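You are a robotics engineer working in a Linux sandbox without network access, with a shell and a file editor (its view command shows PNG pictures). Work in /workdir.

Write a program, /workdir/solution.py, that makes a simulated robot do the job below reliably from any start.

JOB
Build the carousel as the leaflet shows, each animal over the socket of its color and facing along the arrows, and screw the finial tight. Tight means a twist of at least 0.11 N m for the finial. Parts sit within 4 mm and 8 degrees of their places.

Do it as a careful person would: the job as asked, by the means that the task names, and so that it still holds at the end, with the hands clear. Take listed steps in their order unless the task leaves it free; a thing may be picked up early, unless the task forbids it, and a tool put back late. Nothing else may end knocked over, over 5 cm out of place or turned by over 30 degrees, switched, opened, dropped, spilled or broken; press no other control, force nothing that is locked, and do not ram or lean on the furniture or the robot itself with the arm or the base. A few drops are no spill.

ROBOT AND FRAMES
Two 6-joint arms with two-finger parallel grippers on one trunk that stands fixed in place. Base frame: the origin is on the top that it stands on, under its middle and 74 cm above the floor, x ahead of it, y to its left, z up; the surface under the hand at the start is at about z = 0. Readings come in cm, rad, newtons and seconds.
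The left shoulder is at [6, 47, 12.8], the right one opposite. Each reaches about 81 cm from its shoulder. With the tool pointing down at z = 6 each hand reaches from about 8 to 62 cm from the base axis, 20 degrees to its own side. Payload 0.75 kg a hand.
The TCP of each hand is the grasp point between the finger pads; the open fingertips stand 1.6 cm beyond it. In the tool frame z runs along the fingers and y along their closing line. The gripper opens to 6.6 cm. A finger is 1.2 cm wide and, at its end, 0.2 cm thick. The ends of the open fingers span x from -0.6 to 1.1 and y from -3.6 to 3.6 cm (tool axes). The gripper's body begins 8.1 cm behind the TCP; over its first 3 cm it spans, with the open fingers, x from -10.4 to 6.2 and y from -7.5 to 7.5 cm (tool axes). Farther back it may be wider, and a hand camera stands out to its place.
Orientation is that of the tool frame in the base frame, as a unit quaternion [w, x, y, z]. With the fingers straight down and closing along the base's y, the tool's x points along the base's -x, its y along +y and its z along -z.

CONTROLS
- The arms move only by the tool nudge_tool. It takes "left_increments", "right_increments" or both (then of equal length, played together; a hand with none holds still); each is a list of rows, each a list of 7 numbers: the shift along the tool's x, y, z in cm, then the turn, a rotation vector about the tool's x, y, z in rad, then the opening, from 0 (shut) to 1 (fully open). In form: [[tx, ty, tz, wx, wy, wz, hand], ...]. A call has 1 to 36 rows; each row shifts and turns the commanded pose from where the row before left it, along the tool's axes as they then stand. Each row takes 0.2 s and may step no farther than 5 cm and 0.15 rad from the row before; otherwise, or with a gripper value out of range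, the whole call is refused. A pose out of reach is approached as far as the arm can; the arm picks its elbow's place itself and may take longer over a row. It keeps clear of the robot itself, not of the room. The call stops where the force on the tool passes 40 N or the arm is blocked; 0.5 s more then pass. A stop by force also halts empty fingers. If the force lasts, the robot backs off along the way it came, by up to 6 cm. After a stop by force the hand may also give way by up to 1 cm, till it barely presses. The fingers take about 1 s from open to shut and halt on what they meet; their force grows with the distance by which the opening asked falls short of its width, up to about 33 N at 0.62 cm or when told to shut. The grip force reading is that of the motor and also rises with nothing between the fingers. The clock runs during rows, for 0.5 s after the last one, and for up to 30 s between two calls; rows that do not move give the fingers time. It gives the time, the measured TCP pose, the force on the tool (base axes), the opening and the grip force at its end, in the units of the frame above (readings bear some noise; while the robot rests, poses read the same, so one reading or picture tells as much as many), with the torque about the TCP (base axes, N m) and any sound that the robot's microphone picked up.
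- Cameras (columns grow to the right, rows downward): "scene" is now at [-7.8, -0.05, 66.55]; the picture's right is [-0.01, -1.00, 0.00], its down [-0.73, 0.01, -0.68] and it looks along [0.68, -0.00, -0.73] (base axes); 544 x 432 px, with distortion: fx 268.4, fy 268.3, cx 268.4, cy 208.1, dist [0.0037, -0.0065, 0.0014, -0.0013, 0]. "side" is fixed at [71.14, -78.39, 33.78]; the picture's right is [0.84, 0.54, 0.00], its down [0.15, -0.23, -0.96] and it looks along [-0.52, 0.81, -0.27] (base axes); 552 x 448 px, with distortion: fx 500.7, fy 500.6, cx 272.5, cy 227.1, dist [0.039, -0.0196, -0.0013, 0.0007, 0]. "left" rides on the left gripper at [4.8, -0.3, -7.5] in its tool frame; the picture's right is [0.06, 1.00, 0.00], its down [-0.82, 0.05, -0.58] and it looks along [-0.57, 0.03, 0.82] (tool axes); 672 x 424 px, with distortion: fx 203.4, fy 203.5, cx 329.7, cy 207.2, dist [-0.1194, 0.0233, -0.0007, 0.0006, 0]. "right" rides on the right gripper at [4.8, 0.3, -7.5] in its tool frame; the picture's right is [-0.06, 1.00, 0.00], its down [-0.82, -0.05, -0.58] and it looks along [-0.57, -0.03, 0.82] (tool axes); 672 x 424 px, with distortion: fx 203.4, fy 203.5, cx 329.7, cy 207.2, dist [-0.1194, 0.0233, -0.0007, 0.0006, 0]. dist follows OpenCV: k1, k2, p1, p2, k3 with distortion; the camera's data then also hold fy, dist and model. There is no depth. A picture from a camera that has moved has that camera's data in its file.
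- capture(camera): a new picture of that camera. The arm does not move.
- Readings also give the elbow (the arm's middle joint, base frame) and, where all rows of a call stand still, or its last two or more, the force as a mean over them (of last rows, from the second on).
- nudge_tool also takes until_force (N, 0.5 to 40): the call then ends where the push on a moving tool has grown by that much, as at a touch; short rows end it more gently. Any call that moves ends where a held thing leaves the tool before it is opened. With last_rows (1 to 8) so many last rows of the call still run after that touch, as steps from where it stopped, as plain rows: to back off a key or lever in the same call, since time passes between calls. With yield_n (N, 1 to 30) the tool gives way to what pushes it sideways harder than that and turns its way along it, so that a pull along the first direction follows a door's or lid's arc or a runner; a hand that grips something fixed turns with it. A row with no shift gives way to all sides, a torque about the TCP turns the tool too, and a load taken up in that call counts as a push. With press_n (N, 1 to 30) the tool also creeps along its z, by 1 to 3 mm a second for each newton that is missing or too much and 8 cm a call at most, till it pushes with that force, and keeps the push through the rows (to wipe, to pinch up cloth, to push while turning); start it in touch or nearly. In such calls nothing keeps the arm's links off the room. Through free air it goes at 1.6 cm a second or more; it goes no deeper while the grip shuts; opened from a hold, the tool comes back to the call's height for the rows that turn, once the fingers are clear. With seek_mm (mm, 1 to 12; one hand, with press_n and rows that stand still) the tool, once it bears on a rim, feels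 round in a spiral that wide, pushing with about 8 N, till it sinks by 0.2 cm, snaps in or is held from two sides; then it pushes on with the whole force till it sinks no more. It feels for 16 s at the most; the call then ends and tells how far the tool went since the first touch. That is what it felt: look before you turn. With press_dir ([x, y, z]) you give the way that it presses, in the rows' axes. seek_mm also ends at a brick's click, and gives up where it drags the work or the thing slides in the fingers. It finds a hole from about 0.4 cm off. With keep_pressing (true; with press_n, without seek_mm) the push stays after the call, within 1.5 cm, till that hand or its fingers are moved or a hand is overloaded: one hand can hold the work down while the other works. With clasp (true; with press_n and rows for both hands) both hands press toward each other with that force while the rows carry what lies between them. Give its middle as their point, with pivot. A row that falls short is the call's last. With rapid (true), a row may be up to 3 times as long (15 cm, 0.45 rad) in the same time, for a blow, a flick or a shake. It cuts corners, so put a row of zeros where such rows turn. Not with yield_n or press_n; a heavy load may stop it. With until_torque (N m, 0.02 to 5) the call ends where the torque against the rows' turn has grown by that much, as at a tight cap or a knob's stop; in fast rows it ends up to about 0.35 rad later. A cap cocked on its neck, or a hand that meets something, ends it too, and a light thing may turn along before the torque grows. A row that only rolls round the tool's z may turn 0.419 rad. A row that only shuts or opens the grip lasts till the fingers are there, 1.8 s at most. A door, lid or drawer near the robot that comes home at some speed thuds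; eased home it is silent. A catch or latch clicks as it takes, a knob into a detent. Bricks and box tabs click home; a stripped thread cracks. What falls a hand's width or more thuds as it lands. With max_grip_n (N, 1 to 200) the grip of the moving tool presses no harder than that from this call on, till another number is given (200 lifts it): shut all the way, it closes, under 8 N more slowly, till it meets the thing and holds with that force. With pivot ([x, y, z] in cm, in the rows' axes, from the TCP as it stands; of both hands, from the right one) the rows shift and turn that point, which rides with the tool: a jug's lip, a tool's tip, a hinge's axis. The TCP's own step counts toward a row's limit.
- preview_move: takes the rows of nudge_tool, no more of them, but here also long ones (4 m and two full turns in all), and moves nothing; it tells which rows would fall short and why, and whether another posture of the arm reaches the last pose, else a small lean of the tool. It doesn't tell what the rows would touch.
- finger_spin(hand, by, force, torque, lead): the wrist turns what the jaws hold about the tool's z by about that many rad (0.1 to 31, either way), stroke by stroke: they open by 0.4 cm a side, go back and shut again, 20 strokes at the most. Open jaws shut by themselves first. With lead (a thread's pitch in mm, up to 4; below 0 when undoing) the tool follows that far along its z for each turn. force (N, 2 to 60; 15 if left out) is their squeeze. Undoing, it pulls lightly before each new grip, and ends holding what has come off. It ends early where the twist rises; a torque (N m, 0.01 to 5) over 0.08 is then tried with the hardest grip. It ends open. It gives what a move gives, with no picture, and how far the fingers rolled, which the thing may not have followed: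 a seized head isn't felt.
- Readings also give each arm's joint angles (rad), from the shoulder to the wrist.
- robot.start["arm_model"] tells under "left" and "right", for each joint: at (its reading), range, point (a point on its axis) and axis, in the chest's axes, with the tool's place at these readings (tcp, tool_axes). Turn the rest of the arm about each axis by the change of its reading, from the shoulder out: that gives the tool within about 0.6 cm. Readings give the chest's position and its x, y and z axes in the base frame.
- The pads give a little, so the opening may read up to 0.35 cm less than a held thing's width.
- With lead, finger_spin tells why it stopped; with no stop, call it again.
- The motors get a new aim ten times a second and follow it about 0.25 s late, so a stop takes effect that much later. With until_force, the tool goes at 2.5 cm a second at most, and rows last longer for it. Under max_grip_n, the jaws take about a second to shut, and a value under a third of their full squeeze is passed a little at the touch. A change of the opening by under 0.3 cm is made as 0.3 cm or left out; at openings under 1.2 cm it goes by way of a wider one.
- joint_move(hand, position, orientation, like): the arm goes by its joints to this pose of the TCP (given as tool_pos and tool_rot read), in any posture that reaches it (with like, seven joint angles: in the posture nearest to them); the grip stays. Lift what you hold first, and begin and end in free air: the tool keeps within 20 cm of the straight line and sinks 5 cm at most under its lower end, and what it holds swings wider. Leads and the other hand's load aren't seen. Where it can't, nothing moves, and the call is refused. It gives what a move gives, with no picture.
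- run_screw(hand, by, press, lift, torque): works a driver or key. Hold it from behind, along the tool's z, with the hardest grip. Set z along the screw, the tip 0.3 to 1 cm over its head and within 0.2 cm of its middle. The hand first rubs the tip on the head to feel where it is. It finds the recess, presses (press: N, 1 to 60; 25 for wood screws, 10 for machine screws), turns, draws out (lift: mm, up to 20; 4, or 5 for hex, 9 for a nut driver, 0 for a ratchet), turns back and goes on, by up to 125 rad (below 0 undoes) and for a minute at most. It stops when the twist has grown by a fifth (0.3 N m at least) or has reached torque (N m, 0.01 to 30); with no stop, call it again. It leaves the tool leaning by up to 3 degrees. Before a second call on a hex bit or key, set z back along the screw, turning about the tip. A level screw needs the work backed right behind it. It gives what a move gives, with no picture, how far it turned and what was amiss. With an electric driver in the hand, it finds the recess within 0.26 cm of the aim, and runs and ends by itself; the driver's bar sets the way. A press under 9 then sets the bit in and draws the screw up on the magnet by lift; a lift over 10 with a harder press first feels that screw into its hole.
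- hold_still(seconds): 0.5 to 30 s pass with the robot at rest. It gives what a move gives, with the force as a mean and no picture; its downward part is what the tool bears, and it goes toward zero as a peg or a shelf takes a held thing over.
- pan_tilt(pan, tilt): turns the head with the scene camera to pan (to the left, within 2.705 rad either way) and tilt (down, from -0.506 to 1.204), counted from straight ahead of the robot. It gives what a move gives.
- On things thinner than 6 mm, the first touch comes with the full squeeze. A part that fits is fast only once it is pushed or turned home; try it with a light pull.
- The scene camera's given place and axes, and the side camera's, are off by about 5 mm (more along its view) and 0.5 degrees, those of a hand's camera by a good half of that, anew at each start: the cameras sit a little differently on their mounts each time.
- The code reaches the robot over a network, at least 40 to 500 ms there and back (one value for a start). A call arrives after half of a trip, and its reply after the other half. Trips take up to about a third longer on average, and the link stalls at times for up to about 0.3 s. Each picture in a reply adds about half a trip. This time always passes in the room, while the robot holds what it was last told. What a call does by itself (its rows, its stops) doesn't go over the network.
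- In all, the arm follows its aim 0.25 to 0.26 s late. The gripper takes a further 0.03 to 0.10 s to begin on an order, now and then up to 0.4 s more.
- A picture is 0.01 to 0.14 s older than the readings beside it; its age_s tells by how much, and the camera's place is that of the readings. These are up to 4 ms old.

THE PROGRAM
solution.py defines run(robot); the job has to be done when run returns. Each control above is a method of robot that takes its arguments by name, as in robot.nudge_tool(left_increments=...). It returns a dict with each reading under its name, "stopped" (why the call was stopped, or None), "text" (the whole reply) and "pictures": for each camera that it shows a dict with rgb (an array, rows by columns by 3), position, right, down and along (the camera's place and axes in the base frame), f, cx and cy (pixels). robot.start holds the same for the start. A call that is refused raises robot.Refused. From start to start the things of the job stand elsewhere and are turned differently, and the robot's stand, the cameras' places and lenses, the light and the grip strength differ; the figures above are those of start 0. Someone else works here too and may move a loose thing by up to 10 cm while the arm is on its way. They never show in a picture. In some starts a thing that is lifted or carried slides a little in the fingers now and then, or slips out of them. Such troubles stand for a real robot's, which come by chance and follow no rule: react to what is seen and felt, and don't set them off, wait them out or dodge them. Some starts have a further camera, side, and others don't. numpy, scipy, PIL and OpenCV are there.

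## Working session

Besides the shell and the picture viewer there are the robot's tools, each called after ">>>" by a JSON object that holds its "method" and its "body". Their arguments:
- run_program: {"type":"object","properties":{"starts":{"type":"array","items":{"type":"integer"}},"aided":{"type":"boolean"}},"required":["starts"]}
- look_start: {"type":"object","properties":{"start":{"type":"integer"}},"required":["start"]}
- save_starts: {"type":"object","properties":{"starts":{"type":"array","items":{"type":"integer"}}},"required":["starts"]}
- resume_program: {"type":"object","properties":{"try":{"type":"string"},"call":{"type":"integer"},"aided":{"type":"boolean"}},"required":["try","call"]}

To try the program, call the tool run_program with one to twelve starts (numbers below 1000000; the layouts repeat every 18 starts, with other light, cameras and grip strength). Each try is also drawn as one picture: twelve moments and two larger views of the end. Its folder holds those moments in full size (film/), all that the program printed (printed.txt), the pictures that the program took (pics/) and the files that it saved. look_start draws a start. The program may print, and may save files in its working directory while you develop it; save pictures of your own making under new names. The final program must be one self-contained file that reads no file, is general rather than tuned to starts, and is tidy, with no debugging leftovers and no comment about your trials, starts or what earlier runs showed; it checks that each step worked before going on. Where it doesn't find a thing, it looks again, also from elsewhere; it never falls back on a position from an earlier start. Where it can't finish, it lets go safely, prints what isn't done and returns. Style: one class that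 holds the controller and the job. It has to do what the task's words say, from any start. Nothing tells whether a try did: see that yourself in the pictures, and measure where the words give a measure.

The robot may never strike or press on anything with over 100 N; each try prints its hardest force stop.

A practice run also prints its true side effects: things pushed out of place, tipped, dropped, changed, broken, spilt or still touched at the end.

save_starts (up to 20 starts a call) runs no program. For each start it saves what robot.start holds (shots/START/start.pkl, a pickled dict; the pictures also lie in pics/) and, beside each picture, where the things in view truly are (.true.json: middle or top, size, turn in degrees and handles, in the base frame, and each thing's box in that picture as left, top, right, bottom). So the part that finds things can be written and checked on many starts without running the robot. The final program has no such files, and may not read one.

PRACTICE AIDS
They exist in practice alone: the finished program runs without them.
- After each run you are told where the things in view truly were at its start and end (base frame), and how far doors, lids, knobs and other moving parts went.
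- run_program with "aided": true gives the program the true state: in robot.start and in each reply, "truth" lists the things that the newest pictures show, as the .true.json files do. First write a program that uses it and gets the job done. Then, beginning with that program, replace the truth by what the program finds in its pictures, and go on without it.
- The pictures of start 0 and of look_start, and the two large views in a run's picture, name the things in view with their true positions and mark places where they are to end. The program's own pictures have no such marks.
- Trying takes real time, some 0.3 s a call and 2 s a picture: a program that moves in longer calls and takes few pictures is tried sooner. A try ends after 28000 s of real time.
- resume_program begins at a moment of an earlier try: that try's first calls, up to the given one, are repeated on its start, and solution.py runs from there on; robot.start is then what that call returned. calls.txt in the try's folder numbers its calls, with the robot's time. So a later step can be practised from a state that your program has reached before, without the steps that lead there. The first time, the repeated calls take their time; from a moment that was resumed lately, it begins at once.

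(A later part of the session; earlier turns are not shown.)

```bash
cd /workdir; cat src/a_geom.py src/b_parts.py
```

```text
"""Builds the toy carousel with two arms, guided by the head and hand cameras.

Lengths are in cm and angles in rad. Poses are 4x4 matrices, alone or in stacks.
"""
from collections import Counter
from contextlib import suppress
from functools import cache
from itertools import chain, product
from types import SimpleNamespace

import cv2
import numpy as np
from scipy.optimize import least_squares
from scipy.spatial import ConvexHull
from scipy.spatial.transform import Rotation

# ------------------------------------------------------------------ geometry

X, Y, Z = 0, 1, 2
DEG = np.pi / 180
UP = np.array([0.0, 0.0, 1.0])


def turn(axis, angle):
    angle = np.asarray(angle, float)
    pose = np.tile(np.eye(4), angle.shape + (1, 1))
    i, j = (axis + 1) % 3, (axis + 2) % 3
    pose[..., i, i] = pose[..., j, j] = np.cos(angle)
    pose[..., j, i] = np.sin(angle)
    pose[..., i, j] = -np.sin(angle)
    return pose


def shift(offset):
    offset = np.asarray(offset, float)
    pose = np.tile(np.eye(4), offset.shape[:-1] + (1, 1))
    pose[..., :3, 3] = offset
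    return pose


def twist(step):
    """The pose given by a shift and a rotation vector."""
    pose = shift(step[:3])
    pose[:3, :3] = Rotation.from_rotvec(step[3:6]).as_matrix()
    return pose


def untwist(pose):
    return np.r_[pose[:3, 3], Rotation.from_matrix(pose[:3, :3]).as_rotvec()]


def inverse(pose):
    result = np.array(pose)
    result[..., :3, :3] = np.swapaxes(pose[..., :3, :3], -1, -2)
    result[..., :3, 3:] = -result[..., :3, :3] @ pose[..., :3, 3:]
    return result


def carry(pose, points):
    return np.asarray(points, float) @ np.swapaxes(pose[..., :3, :3], -1, -2) + pose[..., None, :3, 3]


def spot_of(pose, point):
    return pose[..., :3, :3] @ np.asarray(point, float) + pose[..., :3, 3]


def length(vectors):
    return np.linalg.norm(vectors, axis=-1)


def unit(vectors):
    return vectors / (length(vectors)[..., None] + 1e-12)


def wrap(angle):
    return (angle + np.pi) % (2 * np.pi) - np.pi


def heading(vector):
    return np.arctan2(vector[..., 1], vector[..., 0])


def lean_of(pose):
    return np.arccos(np.clip(pose[..., 2, 2], -1, 1))


def aim(azimuth, tilt, roll=np.pi):
    """A tool pointing down, then tilted toward an azimuth. At roll pi the camera is on top."""
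    return turn(Z, azimuth) @ turn(Y, np.pi - np.asarray(tilt)) @ turn(Z, roll)


# ---------------------------------------------------------------- kinematics

UPPER_ARM, FOREARM, HAND = (5.955, 0, 30), 30.0, 19.99
UPPER_LENGTH, UPPER_BEND = np.hypot(5.955, 30), np.arctan2(5.955, 30)
LOWEST = np.array([-3.05, -1.81, 0.035, -3.05, 0.12, -3.05])
HIGHEST = np.array([3.05, 1.22, 3.1, 3.05, 2.199, 3.05])
WRIST_REACH = 60.0
CAMERA_MOUNT = {"left": shift([4.75, -0.28, -7.54]) @ turn(Z, -3.46 * DEG) @ turn(Y, -35 * DEG) @ turn(Z, 90 * DEG),
                "right": shift([4.75, 0.28, -7.54]) @ turn(Z, 3.46 * DEG) @ turn(Y, -35 * DEG) @ turn(Z, 90 * DEG)}


def forward(joints):
    """The tool's pose, counted from the shoulder."""
    q = np.moveaxis(joints, -1, 0)
    return (turn(Z, q[0]) @ turn(Y, q[1]) @ shift(UPPER_ARM) @ turn(Y, q[2]) @ shift(FOREARM * UP)
            @ turn(Z, q[3]) @ turn(Y, q[4]) @ turn(Z, q[5]) @ shift(HAND * UP))


def bend(radius, height):
    """Shoulder and elbow angles that bring the wrist to a radius and a height."""
    cosine = (radius ** 2 + height ** 2 - UPPER_LENGTH ** 2 - FOREARM ** 2) / (2 * UPPER_LENGTH * FOREARM)
    elbow = np.arccos(np.clip(cosine, -1, 1))
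    inner = np.arctan2(FOREARM * np.sin(elbow), UPPER_LENGTH + FOREARM * np.cos(elbow))
    return np.arctan2(radius, height) - inner - UPPER_BEND, elbow + UPPER_BEND


def unbend(joints):
    """The wrist's radius and height."""
    upper, fore = joints[..., 1] + UPPER_BEND, joints[..., 1] + joints[..., 2]
    return UPPER_LENGTH * np.sin(upper) + FOREARM * np.sin(fore), UPPER_LENGTH * np.cos(upper) + FOREARM * np.cos(fore)


def backward(pose):
    """Joint angles for a tool pose counted from the shoulder; a pose out of reach stretches the arm."""
    wrist = spot_of(pose, -HAND * UP)
    waist = heading(wrist)
    shoulder, elbow = bend(length(wrist[..., :2]), wrist[..., 2])
    rest = inverse(turn(Z, waist) @ turn(Y, shoulder + elbow)) @ pose
    return np.stack([waist, shoulder, elbow, heading(rest[..., :3, 2]), lean_of(rest),
                     np.arctan2(rest[..., 2, 1], -rest[..., 2, 0])], -1)


# ------------------------------------------------------------------- the kit
# The world's origin lies on the table under the mast, with the axes of the work board.
# A part's origin is the lower end of its bore, with z along the bore and x toward an animal's nose.

BOARD_TOP, BASE_TOP, MAST_TOP = 1.2, 3.4, 20.3
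SOCKET_CIRCLE, SOCKET_FLOOR, SOCKET_TOP, BORE = 5.8, 0.8, 2.2, 0.475
SOCKET_PAINTS = ("blue", "pink", "green", "yellow")


def lathe(profile, middle=(0, 0, 0), sides=28):
    """The corners of a convex turned piece, from (radius, height) pairs."""
    angles = np.arange(sides) * 2 * np.pi / sides
    return np.array([(r * np.cos(a), r * np.sin(a), z) for r, z in profile for a in angles]) + middle


def barrel(radius, height, chamfer, sides=28):
    return lathe([(radius - chamfer, 0), (radius, chamfer), (radius, height - chamfer), (radius - chamfer, height)], sides=sides)


def slab(profile, thickness=1.6):
    return np.array([(x, y, z) for x, z in profile for y in (-thickness / 2, thickness / 2)])


def block(low, high):
    return np.array(list(product(*zip(low, high))), float)


def solid(corners, rounded=False, pose=np.eye(4)):
    """The box or upright cylinder around some corners, for keeping clear of them."""
    low, high = corners.min(0), corners.max(0)
    return SimpleNamespace(pose=pose @ shift((low + high) / 2), half=(high - low) / 2, rounded=rounded)


def rim(paint, height, facing, middle=(0, 0, 0), radius=BORE, beyond=None):
    """The edge of a bore that opens upward (facing 1) or downward (-1); `beyond` is the height of its other end."""
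    ring = lathe([(radius, 0)], middle, 24)
    return SimpleNamespace(paint=paint, facing=facing, points=ring + np.outer(height, UP),
                           beyond=None if beyond is None else ring + np.outer(beyond, UP))


def through(paint, height):
    """Both edges of a bore that runs right through a part."""
    return [rim(paint, 0, -1, beyond=height), rim(paint, height, 1, beyond=0)]


def make_shape(name, coats, grips=(), rims=(), rounded=True, two_ended=False, patch=None, count=1, bounds=None, swing=1.2):
    """`coats` lists the convex pieces by paint, `bounds` those to keep clear of.

    A grip is a width, its middle, its direction and a cost. `swing` is the largest turn between the pads
    that a picture can tell reliably.
    """
    pieces = [piece for coat in coats.values() for piece in coat]
    corners = np.concatenate(pieces)
    return SimpleNamespace(name=name, count=count, area=ConvexHull(corners).area / 4 if grips else 0,
                           coats=coats, patch=patch or next(iter(coats)), pieces=pieces, corners=corners,
                           middle=(corners.min(0) + corners.max(0)) / 2, height=corners[:, 2].max(),
                           radius=length(corners[:, :2]).max(), grips=grips, rims=rims, rounded=rounded,
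                           two_ended=two_ended, bounds=bounds or pieces, swing=swing)


def across(width, heights):
    """Grips across the bore, the better the earlier."""
    return [(width, (0, 0, height), np.eye(4), 0.15 * k) for k, height in enumerate(heights)]


def spool(name, paint, radius, height, chamfer, heights, **traits):
    return make_shape(name, {paint: [barrel(radius, height, chamfer)]}, across(2 * radius, heights),
                      through(paint, height), two_ended=True, **traits)


def animal(name, paint, profile, pieces, ends):
    """A figure sawn to a profile; `ends` are pairs of profile points by which it can be taken while it lies flat."""
    profile, grips = np.array(profile), across(1.6, (1.5, 2.0))
    for first, second in np.array(ends):
        (x, z), (dx, dz) = (first + second) / 2, second - first
        grips.append((np.hypot(dx, dz), (x, 0, z), turn(Y, -np.arctan2(dz, dx)) @ turn(Z, np.pi / 2), 2.5))
    back = profile[(np.abs(profile[:, 0]) < 1.3) & (profile[:, 1] > 2) & (profile[:, 1] < 3.1)]
    top = np.interp(lathe([(BORE, 0)], sides=24)[:, 0], *back[back[:, 0].argsort()].T)
    return make_shape(name, {paint: [slab(profile[list(piece)]) for piece in pieces]}, grips,
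                      through(paint, top), rounded=False)


def socket_spot(paint):
    return spot_of(turn(Z, SOCKET_PAINTS.index(paint) * np.pi / 2), (SOCKET_CIRCLE, 0, 0))


BOARD = make_shape("board", {"board": [block((-12, -42, BOARD_TOP), (19, 42, BOARD_TOP))]})
BASE = make_shape("base", {"purple": [lathe([(8.5, BOARD_TOP), (8.5, 2.6), (1.6, BASE_TOP)], sides=64)]})
MAST = make_shape("mast", {"steel": [lathe([(0.4, BASE_TOP), (0.4, 19.6), (0.3, MAST_TOP)])]})
MAST_TIP = make_shape("mast tip", {"grey": [lathe([(0.39, 19.8), (0.39, MAST_TOP - 0.1), (0.3, MAST_TOP)])]})
WASHER = spool("washer", "brass", 1.6, 0.4, 0.08, (0.2,), patch="yellow", swing=0)
PLATFORM = make_shape("platform", {"wood": [barrel(8.2, SOCKET_FLOOR, 0.1, 64), lathe([(1.4, SOCKET_FLOOR), (1.4, 3.0)])],
                                   **{paint: [lathe([(1.0, SOCKET_FLOOR), (1.0, SOCKET_TOP)], socket_spot(paint))]
                                      for paint in SOCKET_PAINTS}}, across(2.8, (2.1,)),
                      [*through("wood", 3.0), *(rim(paint, SOCKET_TOP, 1, socket_spot(paint), 0.42) for paint in SOCKET_PAINTS)])
SOCKETS = {paint: make_shape("socket", {paint: [lathe([(1.0, SOCKET_FLOOR), (1.0, SOCKET_TOP)])]},
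                             rims=[rim(paint, SOCKET_TOP, 1, radius=0.42)]) for paint in SOCKET_PAINTS}
TEAL_DRUM = spool("teal drum", "teal", 1.5, 3.6, 0.15, (1.8, 2.6, 1.0))
YELLOW_DRUM = spool("yellow drum", "yellow", 1.5, 3.6, 0.15, (1.8, 2.6, 1.0))
POLE = make_shape("pole", {"white": [barrel(0.4, 9.2, 0.1)]}, across(0.8, (6.0, 7.5, 4.6, 8.4)),
                  two_ended=True, patch="streak", count=4)
SHORT_BEAD = spool("short bead", "red", 0.95, 1.2, 0.25, (0.6, 0.85), count=2)
LONG_BEAD = spool("long bead", "purple", 0.95, 2.8, 0.2, (1.4, 2.0), count=2)
CANOPY = make_shape("canopy", {"striped": [lathe([(8.8, 0), (8.8, 0.85), (1.3, 2.6)], sides=48)],
                               "red": [lathe([(1.3, 2.6), (1.3, 4.2)])]},
                    across(2.6, (3.5, 3.8)), through("red", 4.2), patch="red",
                    bounds=[lathe([(radius, 0), (radius, top)]) for radius, top in ((8.8, 1.3), (7, 1.9), (4.4, 2.6), (1.3, 4.2))])
RING = spool("crown ring", "blue", 1.4, 1.2, 0.2, (0.6, 0.85))
FINIAL = make_shape("finial", {"orange": [lathe([(0.92, 0), (1.33, 0.35), (1.45, 1.0), (1.46, 1.5), (1.32, 2.0),
                                                 (1.04, 2.4), (0.65, 2.65), (0.2, 2.8)])]},
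                    across(2.9, (1.3,)), [rim("orange", 0, -1, radius=0.43)], swing=0.4)
RABBIT = animal("rabbit", "pink",
                [(-1.8, 0), (1.55, 0), (1.7, 1.3), (2.45, 1.55), (2.5, 2.0), (2.2, 2.35), (1.9, 2.65), (1.55, 3.8), (1.1, 3.8),
                 (1.0, 2.65), (0.6, 2.2), (-0.8, 2.35), (-1.65, 1.75), (-2.1, 1.2), (-2.6, 1.1), (-2.6, 0.6), (-2.05, 0.5)],
                [(0, 1, 2, 10, 11, 12, 13, 16), (2, 3, 4, 5, 6, 9, 10), (6, 7, 8, 9), (13, 14, 15, 16)],
                [((-2.6, 1.3), (2.5, 1.3)), ((-2.6, 1.7), (2.5, 1.7)), ((-0.3, 0), (-0.3, 2.35))])
DUCK = animal("duck", "yellow",
              [(-1.6, 0), (1.4, 0), (2.1, 0.65), (2.05, 1.45), (1.65, 2.05), (2.05, 2.55), (2.55, 2.75), (2.05, 3.1), (1.85, 3.5),
               (1.2, 3.7), (0.7, 3.3), (0.75, 2.15), (-1.25, 2.1), (-2.3, 2.5), (-2.55, 2.5), (-2.35, 0.8)],
              [(0, 1, 2, 3, 4, 11, 12, 15), (4, 5, 7, 8, 9, 10, 11), (5, 6, 7), (12, 13, 14, 15)],
              [((-2.55, 2.4), (2.55, 2.4)), ((-0.4, 0), (-0.4, 2.15))])
WHALE = animal("whale", "blue",
               [(-1.0, 0), (1.95, 0), (2.6, 0.6), (2.55, 1.75), (1.95, 2.55), (0.8, 2.75), (-0.65, 2.25), (-1.4, 1.6), (-1.75, 2.05),
                (-1.4, 2.9), (-2.05, 2.8), (-2.55, 3.0), (-2.45, 2.05), (-2.05, 0.65)],
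               [(0, 1, 2, 3, 4, 5, 6, 7, 13), (7, 8, 12, 13), (8, 10, 11, 12), (8, 9, 10)],
               [((-2.55, 1.8), (2.6, 1.8)), ((0.9, 0), (0.9, 2.75))])
SNAIL = animal("snail", "green",
               [(-2.35, 0), (1.85, 0), (2.25, 0.45), (2.25, 1.6), (2.65, 1.95), (2.45, 2.45), (1.7, 2.55), (1.45, 2.05), (1.5, 1.05),
                (1.2, 0.85), (1.0, 2.1), (0.4, 2.9), (-0.5, 3.05), (-1.45, 2.55), (-1.8, 1.55), (-1.65, 0.45)],
               [(9, 10, 11, 12, 13, 14, 15), (0, 1, 2, 8, 9, 15), (2, 3, 7, 8), (3, 4, 5, 6, 7)],
               [((-1.8, 1.8), (2.65, 1.8)), ((-0.3, 0), (-0.3, 3.05))])
SMALL_PARTS = (WASHER, TEAL_DRUM, YELLOW_DRUM, SHORT_BEAD, LONG_BEAD, RABBIT, DUCK, SNAIL, WHALE, RING, FINIAL)
PARTS = (*SMALL_PARTS, PLATFORM, CANOPY, POLE)
LEAFLET = carry(shift([20.8, 0, 0]) @ turn(Y, -60 * DEG), list(product(np.linspace(0, 30, 7), np.linspace(-21, 22, 9), (-0.5, 0))))
LETTERING = block((-11.6, -5.5, BOARD_TOP), (-10.4, 5.5, BOARD_TOP))
WASHER_SPOT = (-8.5, 12.5, 2.0)
RACK_SPOTS = [(x, 36.5, BOARD_TOP) for x in (-5.5, 0.5, 6.5, 12.5)]
FLOORS = [solid(block((-99, -99, -9), (99, 99, 0))), solid(block((-12, -42, -1), (19, 42, BOARD_TOP)))]
FIXTURES = [solid(lathe([(8.5, 0), (8.5, 2.9)]), True), solid(lathe([(5, 0), (5, BASE_TOP)]), True), solid(MAST.corners, True),
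            solid(block((-7.6, 35.3, 0), (14.6, 37.7, 3.2))), solid(block((-9.1, 10.2, 0), (-7.9, 14.8, 2.0))),
            solid(block((0, -21, -0.5), (30, 22, 0)), pose=shift([20.8, 0, 0]) @ turn(Y, -60 * DEG)),
            *(solid(block((8.3, -2, 0), (9.6, 2, 2.2)), pose=turn(Z, k * np.pi / 2 + np.pi / 4)) for k in range(4))]

# ---------------------------------------------------------------- the gripper

# sections of a finger: z, x from and to, y from and to (counted from half the opening)
FINGER = np.array([(-8.0, -2.5, 2.8, 0.7, 3.0), (-6.0, -2.5, 2.8, 0.7, 2.6), (-4.0, -1.9, 2.1, 0.55, 1.8),
                   (-2.0, -1.25, 1.6, 0.3, 1.1), (0.0, -0.6, 1.1, 0.05, 0.4), (1.6, -0.25, 0.9, 0.0, 0.22)])
WIDEST = 6.6


def finger_balls():
    balls = []
    for z in (1.48, 0.9, 0.3, -0.4, -1.2, -2.1, -3.1, -4.2, -5.5, -7.0):
        back, front, inner, outer = (np.interp(z, FINGER[:, 0], FINGER[:, k]) for k in range(1, 5))
        radius = (outer - inner) / 2
        count = 3 if z > 0.5 else 4
        balls += [(x, inner + radius, z, radius) for x in np.linspace(back + radius, front - radius, count)]
    return np.array(balls)


FINGER_BALLS = finger_balls()
BODY_BALLS = np.array([(x, y, -9.8, 2.1) for x in (-1.6, 1.6) for y in np.linspace(-6.1, 6.1, 6)]
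                      + [(4.8, y, z, 1.6) for y in (-0.4, 0.4) for z in (-7.7, -9.5)]
                      + [(x, y, z, 1.6) for x in (-7, -10.1) for y in (-1.1, 1.1) for z in (-10.5, -12.6)]
                      + [(-4.5, 0, -12, 2.5)] + [(0, 0, z, 4.2) for z in (-13, -16.5, -20)])


def hand_balls(opening):
    """Balls (x, y, z, radius) that cover the gripper."""
    finger = FINGER_BALLS + [0, opening / 2, 0, 0]
    return np.concatenate([finger, finger * [1, -1, 1, 1], BODY_BALLS])


def finger_pieces(opening):
    rings = [np.array([(x, y + opening / 2, z) for x in (back, front) for y in (inner, outer)])
             for z, back, front, inner, outer in FINGER]
    return [np.concatenate(pair) * [1, side, 1] for pair in zip(rings, rings[1:]) for side in (1, -1)]


def distance(solids, points, horizon=9.0):
    """How far points are from the solids, up to a horizon."""
    flat = points.reshape(-1, 3)
    nearest = np.full(len(flat), horizon)
    low, high = flat.min(0, initial=np.inf), flat.max(0, initial=-np.inf)
    for body in solids:
        middle, extent = body.pose[:3, 3], np.abs(body.pose[:3, :3]) @ body.half + horizon
        if np.all((middle + extent > low) & (middle - extent < high)):
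            near = np.flatnonzero(np.abs(flat[:, 1] - middle[1]) < extent[1])
            near = near[(np.abs(flat[near, 0] - middle[0]) < extent[0]) & (np.abs(flat[near, 2] - middle[2]) < extent[2])]
            local = np.abs((flat[near] - middle) @ body.pose[:3, :3])
            gaps = np.c_[length(local[:, :2]), local[:, 2]] - body.half[::2] if body.rounded else local - body.half
            nearest[near] = np.minimum(nearest[near], length(np.maximum(gaps, 0)) + np.minimum(gaps.max(1), 0))
    return nearest.reshape(points.shape[:-1])


# points between the pads (x and z of the tool), each with its cost
PINCHES = ((0.35, 1.0, 0.0), (0.3, 0.35, 0.1), (0.35, 1.25, 0.5), (0.05, 1.4, 2.5), (0.6, 1.4, 2.5))
SLACK = 1.3  # how much wider than a part the fingers open


@cache
def holds_of(name):
    """The ways to hold a part: its pose in the tool's frame, the width held, a cost, and a cost for threading it so."""
    shape = next(shape for shape in PARTS if shape.name == name)
    tilts = np.arange(-90, 90, 7.5) * DEG if shape.two_ended else np.arange(-180, 180, 7.5) * DEG
    sides = np.arange(24) * 15 * DEG if shape is PLATFORM else (0,) if shape.rounded else (0, np.pi)
    hulls = [ConvexHull(piece).equations for piece in shape.pieces]
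    found = []
    for (width, middle, way, cost), (x, z, extra), side in product(shape.grips, PINCHES[:5 if shape is WASHER else 3], sides):
        tools, balls = shift(middle) @ way @ aim(side, tilts) @ shift([-x, 0, -z]), hand_balls(width + 0.2)
        points = carry(tools, balls[:, :3])
        gaps = np.min([(points @ hull[:, :3].T + hull[:, 3]).max(2) for hull in hulls], 0) - balls[:, 3]
        for tool in tools[np.all(gaps > np.where(balls[:, 2] < -8, 0.5, 0.0), 1)]:
            slant = np.arccos(unit(spot_of(tool, (4.75, 0, -7.54)))[2]) / DEG
            found.append((inverse(tool), width, cost + extra, ((slant - 10) / 12) ** 2 + 6 * (cost > 1) if slant < 42 else np.inf))
    return SimpleNamespace(**dict(zip(("poses", "widths", "costs", "threading"), map(np.array, zip(*found)))))


def twins(shape):
    """The turns of a part that leave it the same."""
    if not shape.rounded or shape is PLATFORM:
        return np.eye(4)[None]
    spins = turn(Z, np.arange(24) * 15 * DEG)
    return np.r_[spins, shift(shape.height * UP) @ turn(Y, np.pi) @ spins] if shape.two_ended else spins


def misplacement(shape, pose, seat):
    """How far a part is from a seat: sideways, upward, and by what angle."""
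    gap = spot_of(pose, shape.middle) - spot_of(seat, shape.middle)
    if not shape.rounded:
        angle = length(untwist(inverse(seat) @ pose)[3:])
    else:
        angle = np.arccos(min(1.0, abs(pose[2, 2]))) if shape.two_ended else lean_of(pose)
    return length(gap[:2]), gap[2], angle


def sits(shape, pose, seat):
    aside, above, angle = misplacement(shape, pose, seat)
    return aside < 0.7 and above < 0.6 and angle < (8 if shape.rounded else 4.5) * DEG
```

```bash
cd /workdir; cat src/d_motion.py
```

```text
# ---------------------------------------------------------------- the builder

PLAY = np.array([0.0035, 0.013, 0.008, 0.006, 0.006, 0.006])
SAG = np.array([0, 0.005, 0.01, 0, 0, 0])
PARKED = np.array([0.0, -0.75, 2.15, 0.0, 1.3, 0.0])
PEDESTAL = ((12, -12.8, -10.5), (10.6, -10.5, -6), (12, -6, 3))  # radii and heights that a hand keeps from a shoulder
# heights at which the tool may cross the table, each with the radius to which the wrist is drawn in
LEVELS = ((0, 60), (10, 60), (16, 60), (24, 60), (29, 60), (24, 36), (34, 40), (40, 26))
REGRASP = 5.0  # what it costs to set a part down on the way
STRAINED = 8.0  # what it costs to work at the very limits of an arm
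FINIAL_FACETS = (43, 88, 118)  # leans, in degrees, at which the finial stays put
# target on the board (y toward the arm's side), azimuth from the arm's own (toward its side), tilt, roll
CALIBRATION_VIEWS = (((4, 33), 0, 5, 0), ((4, 28), 0, 25, 80), ((0, 0), 0, 15, 0), ((0, 0), 0, 35, 90),
                     ((0, 0), 25, 40, 180), ((0, 0), -25, 40, 180), ((0, 0), 0, 30, -90), ((-6, 14), 0, 0, -40))
STEPS = ((WASHER, None), (PLATFORM, None), (TEAL_DRUM, None), (YELLOW_DRUM, None),
         *((POLE, socket) for socket in SOCKET_PAINTS),
         (SHORT_BEAD, "yellow"), (SHORT_BEAD, "pink"), (LONG_BEAD, "green"), (LONG_BEAD, "blue"),
         (RABBIT, "pink"), (DUCK, "yellow"), (SNAIL, "green"), (WHALE, "blue"), (CANOPY, None), (RING, None), (FINIAL, None))
# how a part may have slid between the pads: along the tool's x and z, and about its y
SLIPS = ((0, 0, 0), (0, 0, 0.15), (0, 0, -0.15), (0.35, 0.35, 0), (-0.35, 0.35, 0),
         *((0, 0, angle * side) for angle in (0.35, 0.6, 0.85, 1.15) for side in (1, -1)))
SEARCH_SPOTS = [(x, y * side, 2.0) for side in (1, -1) for x, y in ((-8, 8), (9, 9), (8, 30), (-16, 28))]
DECK_SPOTS = shift(carry(turn(Z, np.pi / 4), lathe([(4.8, 4.6)], sides=4)))  # where a part that has fallen on the platform is sought
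LOOKING_HEIGHT = 8.0  # keeps a searching hand above whatever may lie on the table unnoticed
FIRST_TURN = 42 * DEG  # enough for the finial to catch the thread
TWIST = 0.14  # N m at which the finial counts as tight, with a margin over the 0.11 asked for
NEARBY = np.r_[np.zeros((1, 3)), lathe([(0.1, 0)], sides=6)]
AROUND = np.stack(np.meshgrid(*[np.linspace(-0.6, 0.6, 31)] * 2, [0.0]), -1)[:, :, 0]  # where a mouth may lie from its sighting
DABS = (5, 6, 7, 7)  # how often a held part is dabbed at its mouth after each sighting
EMPTY = 0.25  # shut fingers that read less than this hold nothing
MOVES = 20  # how many moves one step may take


class Setback(Exception):
    """A step went wrong in a way that a fresh look and another try may mend."""


class CarouselBuilder:
    """Holds the arms' controller, what is known of the scene, and the job."""

    def __init__(self, robot):
        self.robot = robot
        self.arms = [SimpleNamespace(name=name, side=side, shoulder=shift([6, 47 * side, 12.8]), base=None,
                                     offsets=np.zeros(6), mount=CAMERA_MOUNT[name], gain=np.ones(3), opening=WIDEST,
                                     sag=SAG, mast=MAST_TOP * UP, load=None, parked=False, adrift=True)
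                     for name, side in (("left", 1), ("right", -1))]
        self.read(robot.start)
        for arm in self.arms:
            arm.base, arm.command = arm.shoulder, arm.reading
        self.fixtures, self.things = [], []
        self.head_gain, self.to_world = np.ones(3), np.eye(4)
        self.shunned = []  # tool poses in which taking a part has failed
        self.tight = False

    # ---- moving the arms

    def read(self, reply):
        for arm in self.arms:
            w, x, y, z = reply[arm.name + "_tool_rot"]
            pose = shift(reply[arm.name + "_tool_pos"])
            pose[:3, :3] = Rotation.from_quat([x, y, z, w]).as_matrix()
            arm.reading = backward(inverse(arm.shoulder) @ pose)
            arm.joints = arm.reading + arm.offsets
            arm.width, arm.force, arm.posture = (reply[f"{arm.name}_{key}"] for key in ("width", "force", "joint angles"))
        return reply

    @staticmethod
    def tool(arm, joints=None):
        return arm.base @ forward(arm.joints if joints is None else joints)

    @staticmethod
    def solve(arm, poses):
        """Joint angles for tool poses, and how far each stays within the arm's limits (below 0: outside)."""
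        local = inverse(arm.base) @ poses
        joints = backward(local)
        joints[..., 5] = wrap(joints[..., 5] - arm.offsets[5]) + arm.offsets[5]
        read = joints - arm.offsets
        room = np.minimum(read - LOWEST, HIGHEST - read).min(-1)
        room = np.minimum(room, (read[..., 2] - UPPER_BEND - 0.2) / 2)
        return joints, np.minimum(room, (WRIST_REACH - length(spot_of(local, -HAND * UP))) / 10)

    def drive(self, arm, commands, speed, **options):
        """Sends joint commands as rows of tool steps, at most `speed` cm each."""
        corners = np.vstack([arm.command, commands])
        marks = np.linspace(0, len(corners) - 1, 40 * len(corners))
        dense = np.stack([np.interp(marks, np.arange(len(corners)), column) for column in corners.T], 1)
        poses = forward(dense)
        turns = np.arccos(np.clip((np.einsum("nij,nij->n", poses[1:, :3, :3], poses[:-1, :3, :3]) - 1) / 2, -1, 1))
        effort = np.max([length(np.diff(poses[:, :3, 3], axis=0)) / speed, turns / min(0.14, 0.07 * speed),
                         np.abs(np.diff(dense, axis=0)).max(1) / 0.16], 0)
        effort = np.r_[0, np.cumsum(effort + 1e-9)]
        marks = np.linspace(0, effort[-1], int(effort[-1]) + 2)
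        waypoints = np.stack([np.interp(marks, effort, column) for column in dense.T], 1)
        self.play(arm, waypoints[1:], **options)

    def play(self, arm, commands, **options):
        """Sends joint commands, one a row."""
        arm.parked = False
        for first in range(0, len(commands), 36):
            poses = forward(np.vstack([arm.command, commands[first:first + 36]]))
            rows = [[*map(float, untwist(step)), float(arm.opening / WIDEST)] for step in inverse(poses[:-1]) @ poses[1:]]
            reply = self.read(self.robot.nudge_tool(**{arm.name + "_increments": rows}, **options))
            arm.command = commands[first + len(rows) - 1]
            if reply["stopped"] or "out of reach" in reply["text"] or np.abs(wrap(arm.reading - arm.command)).max() > 0.2:
                arm.command, arm.adrift = arm.reading, True
                raise Setback(f"the {arm.name} arm stopped: {reply['stopped'] or 'short of its goal'}")

    def anchor(self, arm):
        """Gives the arm an absolute aim where it stands, so that its command is known exactly."""
        joints = np.clip(arm.reading - arm.sag, LOWEST, HIGHEST)
        pose = arm.shoulder @ forward(joints)
        x, y, z, w = Rotation.from_matrix(pose[:3, :3]).as_quat().tolist()
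        with suppress(self.robot.Refused):
            reply = self.read(self.robot.joint_move(hand=arm.name, position=pose[:3, 3].tolist(), orientation=[w, x, y, z],
                                                    like=list(map(float, arm.posture))))
            arm.command, arm.adrift = joints, bool(reply["stopped"])

    def glide(self, arm, path, speed=1.0, free=True, **options):
        """Follows joint angles, leading each joint by its play; in free air, also learns how the joints sag."""
        if arm.adrift:
            self.anchor(arm)
        reached, command, ways, commands = arm.joints, arm.command, np.zeros(6), []
        for goal in np.atleast_2d(path):
            moving = np.abs(goal - reached) > 0.0012
            ways = np.where(moving, np.sign(goal - reached), ways)
            command = np.where(moving, goal - arm.offsets - arm.sag + ways * PLAY, command)
            reached = np.where(moving, goal, reached)
            commands.append(np.clip(command, LOWEST, HIGHEST))
        self.drive(arm, commands, speed, **options)
        if free:
            sag = np.clip(arm.reading - arm.command + ways * PLAY, -0.06, 0.06)
            arm.sag = np.where(ways != 0, sag, arm.sag)

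    def line(self, arm, goal, start=None, joints=None):
        """Joint angles along the tool's straight way to a pose."""
        start = self.tool(arm) if start is None else start
        step = untwist(inverse(start) @ goal)
        count = int(length(step[:3]) / 1.5 + length(step[3:]) / 0.1) + 1
        path = self.solve(arm, np.array([start @ twist(step * k / count) for k in range(1, count + 1)]))[0]
        path[:, 5] = np.unwrap(np.r_[(arm.joints if joints is None else joints)[5], path[:, 5]])[1:]
        return path

    def slide(self, arm, goal, speed=1.0, tolerance=None):
        """Moves straight to a pose; with a tolerance, corrects until the tool is read there."""
        self.glide(arm, self.line(arm, goal), speed)
        for _ in range(4 if tolerance else 0):
            start = self.tool(arm)[:3, 3]
            miss = length(goal[:3, 3] - start)
            landed = arm.force[2] > 13 and start[2] > goal[2, 3] + 0.1
            if landed and miss > 0.55:
                raise Setback(f"the {arm.name} hand has come down on something")
            if landed or miss < tolerance:
                break
            self.glide(arm, self.line(arm, goal)[-1])
            if miss > max(0.6, 4 * length(self.tool(arm)[:3, 3] - start)):
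                raise Setback(f"something is in the way of the {arm.name} hand")

    def rise(self, arm, height):
        """Lifts the tool straight up, as far as the arm reaches."""
        goals = shift(np.outer(np.linspace(height, 0.5, 8), UP)) @ self.tool(arm)
        reached = self.solve(arm, goals)[1] > 0
        if reached.any():
            self.slide(arm, goals[reached.argmax()], speed=1.5)

    def grip(self, arm, opening, **options):
        arm.opening = float(np.clip(opening, 0, WIDEST))
        self.play(arm, np.tile(arm.command, (2, 1)), **options)

    # ---- keeping clear

    def solids(self, without=None, floors=True):
        result = self.fixtures + FLOORS * floors
        for thing in self.things:
            if thing is without:
                continue
            if thing.seated and thing.shape is CANOPY:
                result.append(solid(lathe([(CANOPY.radius, 0), (CANOPY.radius, thing.pose[2, 3])]), True))
            if thing.sure or thing.shape.rounded:
                result += [solid(piece, thing.shape.rounded, thing.pose) for piece in thing.shape.bounds]
            else:
                result.append(solid(lathe([(3, 0), (3, 4)]), True, thing.pose))
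        return result

    def clearance(self, arm, joints, balls, solids):
        return self.gaps(arm, joints, balls, solids).min(-1)

    def gaps(self, arm, joints, balls, solids, horizon=9.0):
        """How far the forearm, and balls that ride with the tool, stay from the solids."""
        poses = self.tool(arm, joints)
        elbow = spot_of(arm.base @ turn(Z, joints[..., 0]) @ turn(Y, joints[..., 1]), UPPER_ARM)
        wrist = spot_of(poses, -HAND * UP)
        forearm = wrist[..., None, :] + np.linspace(0.1, 0.7, 6)[:, None] * (elbow - wrist)[..., None, :]
        points = np.concatenate([carry(poses, balls[:, :3]), forearm], -2)
        return distance(solids, points, horizon) - np.r_[balls[:, 3], np.full(6, 4.0)]

    def bulk(self, arm):
        """Balls that cover the gripper and what it holds."""
        if arm.load is None:
            return hand_balls(max(arm.opening, arm.width))
        shape = arm.load.shape
        points = np.concatenate([shape.middle + (shape.corners[::2] - shape.middle) * scale for scale in (1, 0.66, 0.33)])
        return np.vstack([hand_balls(arm.width), np.c_[carry(arm.hold, points), np.full(len(points), 0.1)]])

    def raised(self, arm, joints, rise, radius):
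        """Joint angles that lift the tool and draw the wrist in, turning the tool as little as can be."""
        now, height = unbend(joints)
        height = min(height + rise, 50)
        inward = now - min(now, radius, np.sqrt((WRIST_REACH - 1) ** 2 - height ** 2))
        step = spot_of(turn(Z, joints[0]), (-inward, 0, height - unbend(joints)[1]))
        result = joints + wrap(backward(shift(step) @ forward(joints)) - joints)
        return np.clip(result, LOWEST + arm.offsets + 0.03, HIGHEST + arm.offsets - 0.03)

    def travel(self, arm, goal, margin=2.0, opening=None):
        """Gets the other arm out of the way and goes to joint angles; a new opening is taken once there is room for it."""
        for other in self.arms:
            if other is not arm and not other.parked:
                self.park(other)
        if opening and self.clearance(arm, arm.joints, hand_balls(opening), self.solids()) > 0.4:
            arm.opening = opening
        self.cross(arm, goal, margin)
        if opening and arm.opening != opening:
            self.grip(arm, opening)

    def cross(self, arm, goal, margin):
        """Goes to joint angles by the lowest way that keeps a margin from everything.

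        Toward either end, the margin shrinks for just those solids that are close to that end.
        """
        if arm.load is None and np.abs(arm.sag - SAG).max() > 0.025:
            arm.sag, arm.adrift = SAG, True
        balls, ends, groups = self.bulk(arm), np.array([arm.joints, goal]), [[]]
        for body in self.solids(arm.load):
            if self.clearance(arm, ends, balls, [body]).min() < margin + 0.25:
                groups.append([body])
            else:
                groups[0].append(body)
        gaps, tips = np.array([self.clearance(arm, ends, balls, group) for group in groups]), self.tool(arm, ends)[:, :3, 3]
        climbs = [[[self.raised(arm, end, max(0, level - tip[2]) * share, radius if share == 1 else WRIST_REACH)
                    for share in (0.25, 0.5, 0.75, 1) if level] for level, radius in LEVELS] for end, tip in zip(ends, tips)]
        least, way = np.inf, None
        for up, down in sorted(product(range(len(LEVELS)), repeat=2), key=lambda pair: (pair[0] != pair[1], sum(pair))):
            corners = [ends[0], *climbs[0][up], *climbs[1][down][::-1], goal]
            path = np.concatenate([np.linspace(a, b, int(np.abs(b - a) @ [40, 40, 35, 12, 14, 8]) + 2)[1:]
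                                   for a, b in zip(corners, corners[1:])])
            away = length(self.tool(arm, path)[:, None, :3, 3] - tips)
            needed = np.minimum(margin, (gaps[:, None] - 0.25 + 0.12 * away).min(2))
            room = np.array([self.clearance(arm, path, balls, group) for group in groups])
            risk = np.sum(np.maximum(0, needed - room) * np.exp(-2 * room))
            if risk < least and np.all(room.min(1) > np.minimum(0.3, gaps.min(1)) - 0.3):
                least, way = risk, path
            if least < 0.01:
                break
        if way is None:
            raise Setback(f"the {arm.name} arm has no clear way")
        self.glide(arm, way, speed=3.0 if arm.load else 4.0)

    def park(self, arm):
        self.cross(arm, PARKED, 3.0)
        arm.parked = True

    # ---- calibration

    def look(self, arm):
        picture = self.robot.capture(camera=arm.name)["pictures"][arm.name]
        reading = backward(inverse(arm.shoulder) @ picture_pose(picture) @ inverse(CAMERA_MOUNT[arm.name]))
        arm.view = self.hand_view(arm, picture, reading, arm.width)
        return arm.view

    def hand_view(self, arm, picture, reading, width):
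        tool = self.tool(arm, reading + arm.offsets)
        view = make_view(picture, tool @ arm.mount, arm.gain)
        view.tool, view.reading = tool, reading
        fingers, dark = silhouette(view, finger_pieces(width), tool), (view.hsv[..., 2] < 0.3) & (view.hsv[..., 1] < 0.5)
        view.free = ~widen(~widen(~fingers, 3) | widen(fingers, 6) & dark, 2)
        return view

    def viewpoint(self, arm, target, attitude, span, angle=14 * DEG):
        """Tool poses that show a target just beyond the fingertips, `span` from the camera."""
        ahead = arm.mount[:3, 3] + span * np.array([-np.sin(angle), 0, np.cos(angle)])
        return shift(target) @ attitude @ shift(-ahead)

    def bearing(self, arm, spot):
        return heading(np.asarray(spot)[..., :2] - arm.base[:2, 3])

    def find_board(self):
        """Finds the work board with the head camera and makes it the world's frame."""
        for pan, tilt in ((0, 1.0), (0, 0.8), (0.4, 0.9), (-0.4, 0.9)):
            self.robot.pan_tilt(pan=pan, tilt=tilt)
            picture = self.robot.capture(camera="scene")["pictures"]["scene"]
            view = make_view(picture, picture_pose(picture), np.ones(3))
            for blob in find_blobs(view, "purple", 600)[:3]:
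                guess = shift(np.r_[ground(view, [centroid(blob)], 2.2)[0, :2], 0])
                self.head_gain = self.balance([view], guess)
                view = make_view(picture, view.pose, self.head_gain)
                step, share = align([(view, BOARD), (view, BASE)],
                                    lambda x: [inverse(view.pose @ twist(x[3:])) @ guess @ twist([*x[:2], 0, 0, 0, x[2]])] * 2,
                                    [3, 3, 0.2] + [0.4] * 3 + [0.006] * 3, (16, 10, 6, 4, 3, 2))
                if share > 0.5:
                    return guess @ twist([*step[:2], 0, 0, 0, step[2]])
        raise Setback("the work board is not in view")

    @staticmethod
    def balance(views, board):
        """Color gains that give the board its own color."""
        samples = np.concatenate([view.picture["rgb"][silhouette(view, BOARD.pieces, board) & view.free][::7] for view in views])
        samples = samples[(np.ptp(samples, axis=1) < 0.4 * samples.max(1)) & (samples.max(1) < 185)]
        return BOARD_COLOR * 255 / np.median(samples, 0)

    def calibrate(self, arm):
        """Finds the joints' offsets and the camera's true mount from pictures of the board."""
        views = []
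        for (x, y), azimuth, tilt, roll in CALIBRATION_VIEWS:
            target = (x, y * arm.side, 2.6)
            attitude = aim(self.bearing(arm, target) + azimuth * DEG * arm.side, (tilt + np.arange(0, 25, 4)) * DEG, roll * DEG)
            joints, room = self.solve(arm, self.viewpoint(arm, target, attitude, np.array(36 if y == 0 else 28)))
            usable = (room > 0.05) & (self.clearance(arm, joints, self.bulk(arm), self.solids()) > 4)
            if usable.any():
                self.travel(arm, joints[usable.argmax()], margin=4.5)
                views.append(self.look(arm))
        arm.gain = self.balance(views, np.eye(4))
        views = [self.hand_view(arm, view.picture, view.reading, arm.width) for view in views]
        readings, base = np.array([view.reading for view in views]), arm.base
        spread = np.r_[[0.04] * 6, 0.8, 0.8, 0.25, [0.002] * 3, [0.3] * 3, [0.006] * 3]

        def cameras(x):
            return base @ twist(x[6:12]) @ forward(readings + x[:6]) @ CAMERA_MOUNT[arm.name] @ twist(x[12:])

        values = np.zeros(len(spread))
        for _ in range(3):
            marks = {}
            for k, (view, camera) in enumerate(zip(views, cameras(values))):
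                view.pose = camera
                expected, blobs = silhouette(view, BASE.pieces, np.eye(4)) & view.free, find_blobs(view, "purple", 2500)
                if blobs and 0.6 < blobs[0].sum() / max(1, expected.sum()) < 1.6:
                    marks[k] = project(view, [BASE.middle])[0] + centroid(blobs[0]) - centroid(expected)
            if len(marks) < 3:
                raise Setback(f"the {arm.name} camera does not show the base")
            values = least_squares(lambda x: np.r_[x / spread, np.concatenate(
                [pixels(views[k], spot_of(inverse(cameras(x)[k]), BASE.middle)) - mark for k, mark in marks.items()]) / 3],
                values, loss="soft_l1").x
        values, share = align([(view, shape) for view in views for shape in (BOARD, BASE)],
                              lambda x: np.repeat(inverse(cameras(x)), 2, 0), spread, (14, 9, 6, 4, 3, 2, 2), values)
        if share < 0.45:
            raise Setback(f"the {arm.name} camera's pictures do not fit the board")
        arm.offsets, arm.base = values[:6], base @ twist(values[6:12])
        arm.mount, arm.joints = CAMERA_MOUNT[arm.name] @ twist(values[12:]), arm.reading + values[:6]
        return share

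    def prepare(self):
        """Clears the view, finds the board and calibrates both arms."""
        for arm in self.arms:
            lifted = self.solve(arm, shift([-3, 0, 32 - self.tool(arm)[2, 3]]) @ self.tool(arm))[0]
            lifted = np.minimum(lifted, HIGHEST - 0.1)
            self.glide(arm, [lifted, np.r_[0, lifted[1:]], PARKED], speed=4)
            arm.parked = True
        self.things = []
        self.to_world = to_world = inverse(self.find_board())
        self.fixtures = FIXTURES + [solid(lathe([(6, 0), (6, 7)]), True, to_world),
                                    solid(block((-8, -3, 0), (3, 3, 70)), False, to_world)]
        for arm in self.arms:
            arm.base = to_world @ arm.shoulder
            self.fixtures += [solid(lathe([(radius, low), (radius, high)]), True, arm.base) for radius, low, high in PEDESTAL]
        for spot in RACK_SPOTS:
            self.note(POLE, shift(spot), True)
        self.note(WASHER, shift(WASHER_SPOT), True)
        for arm in self.arms:
            self.calibrate(arm)
```

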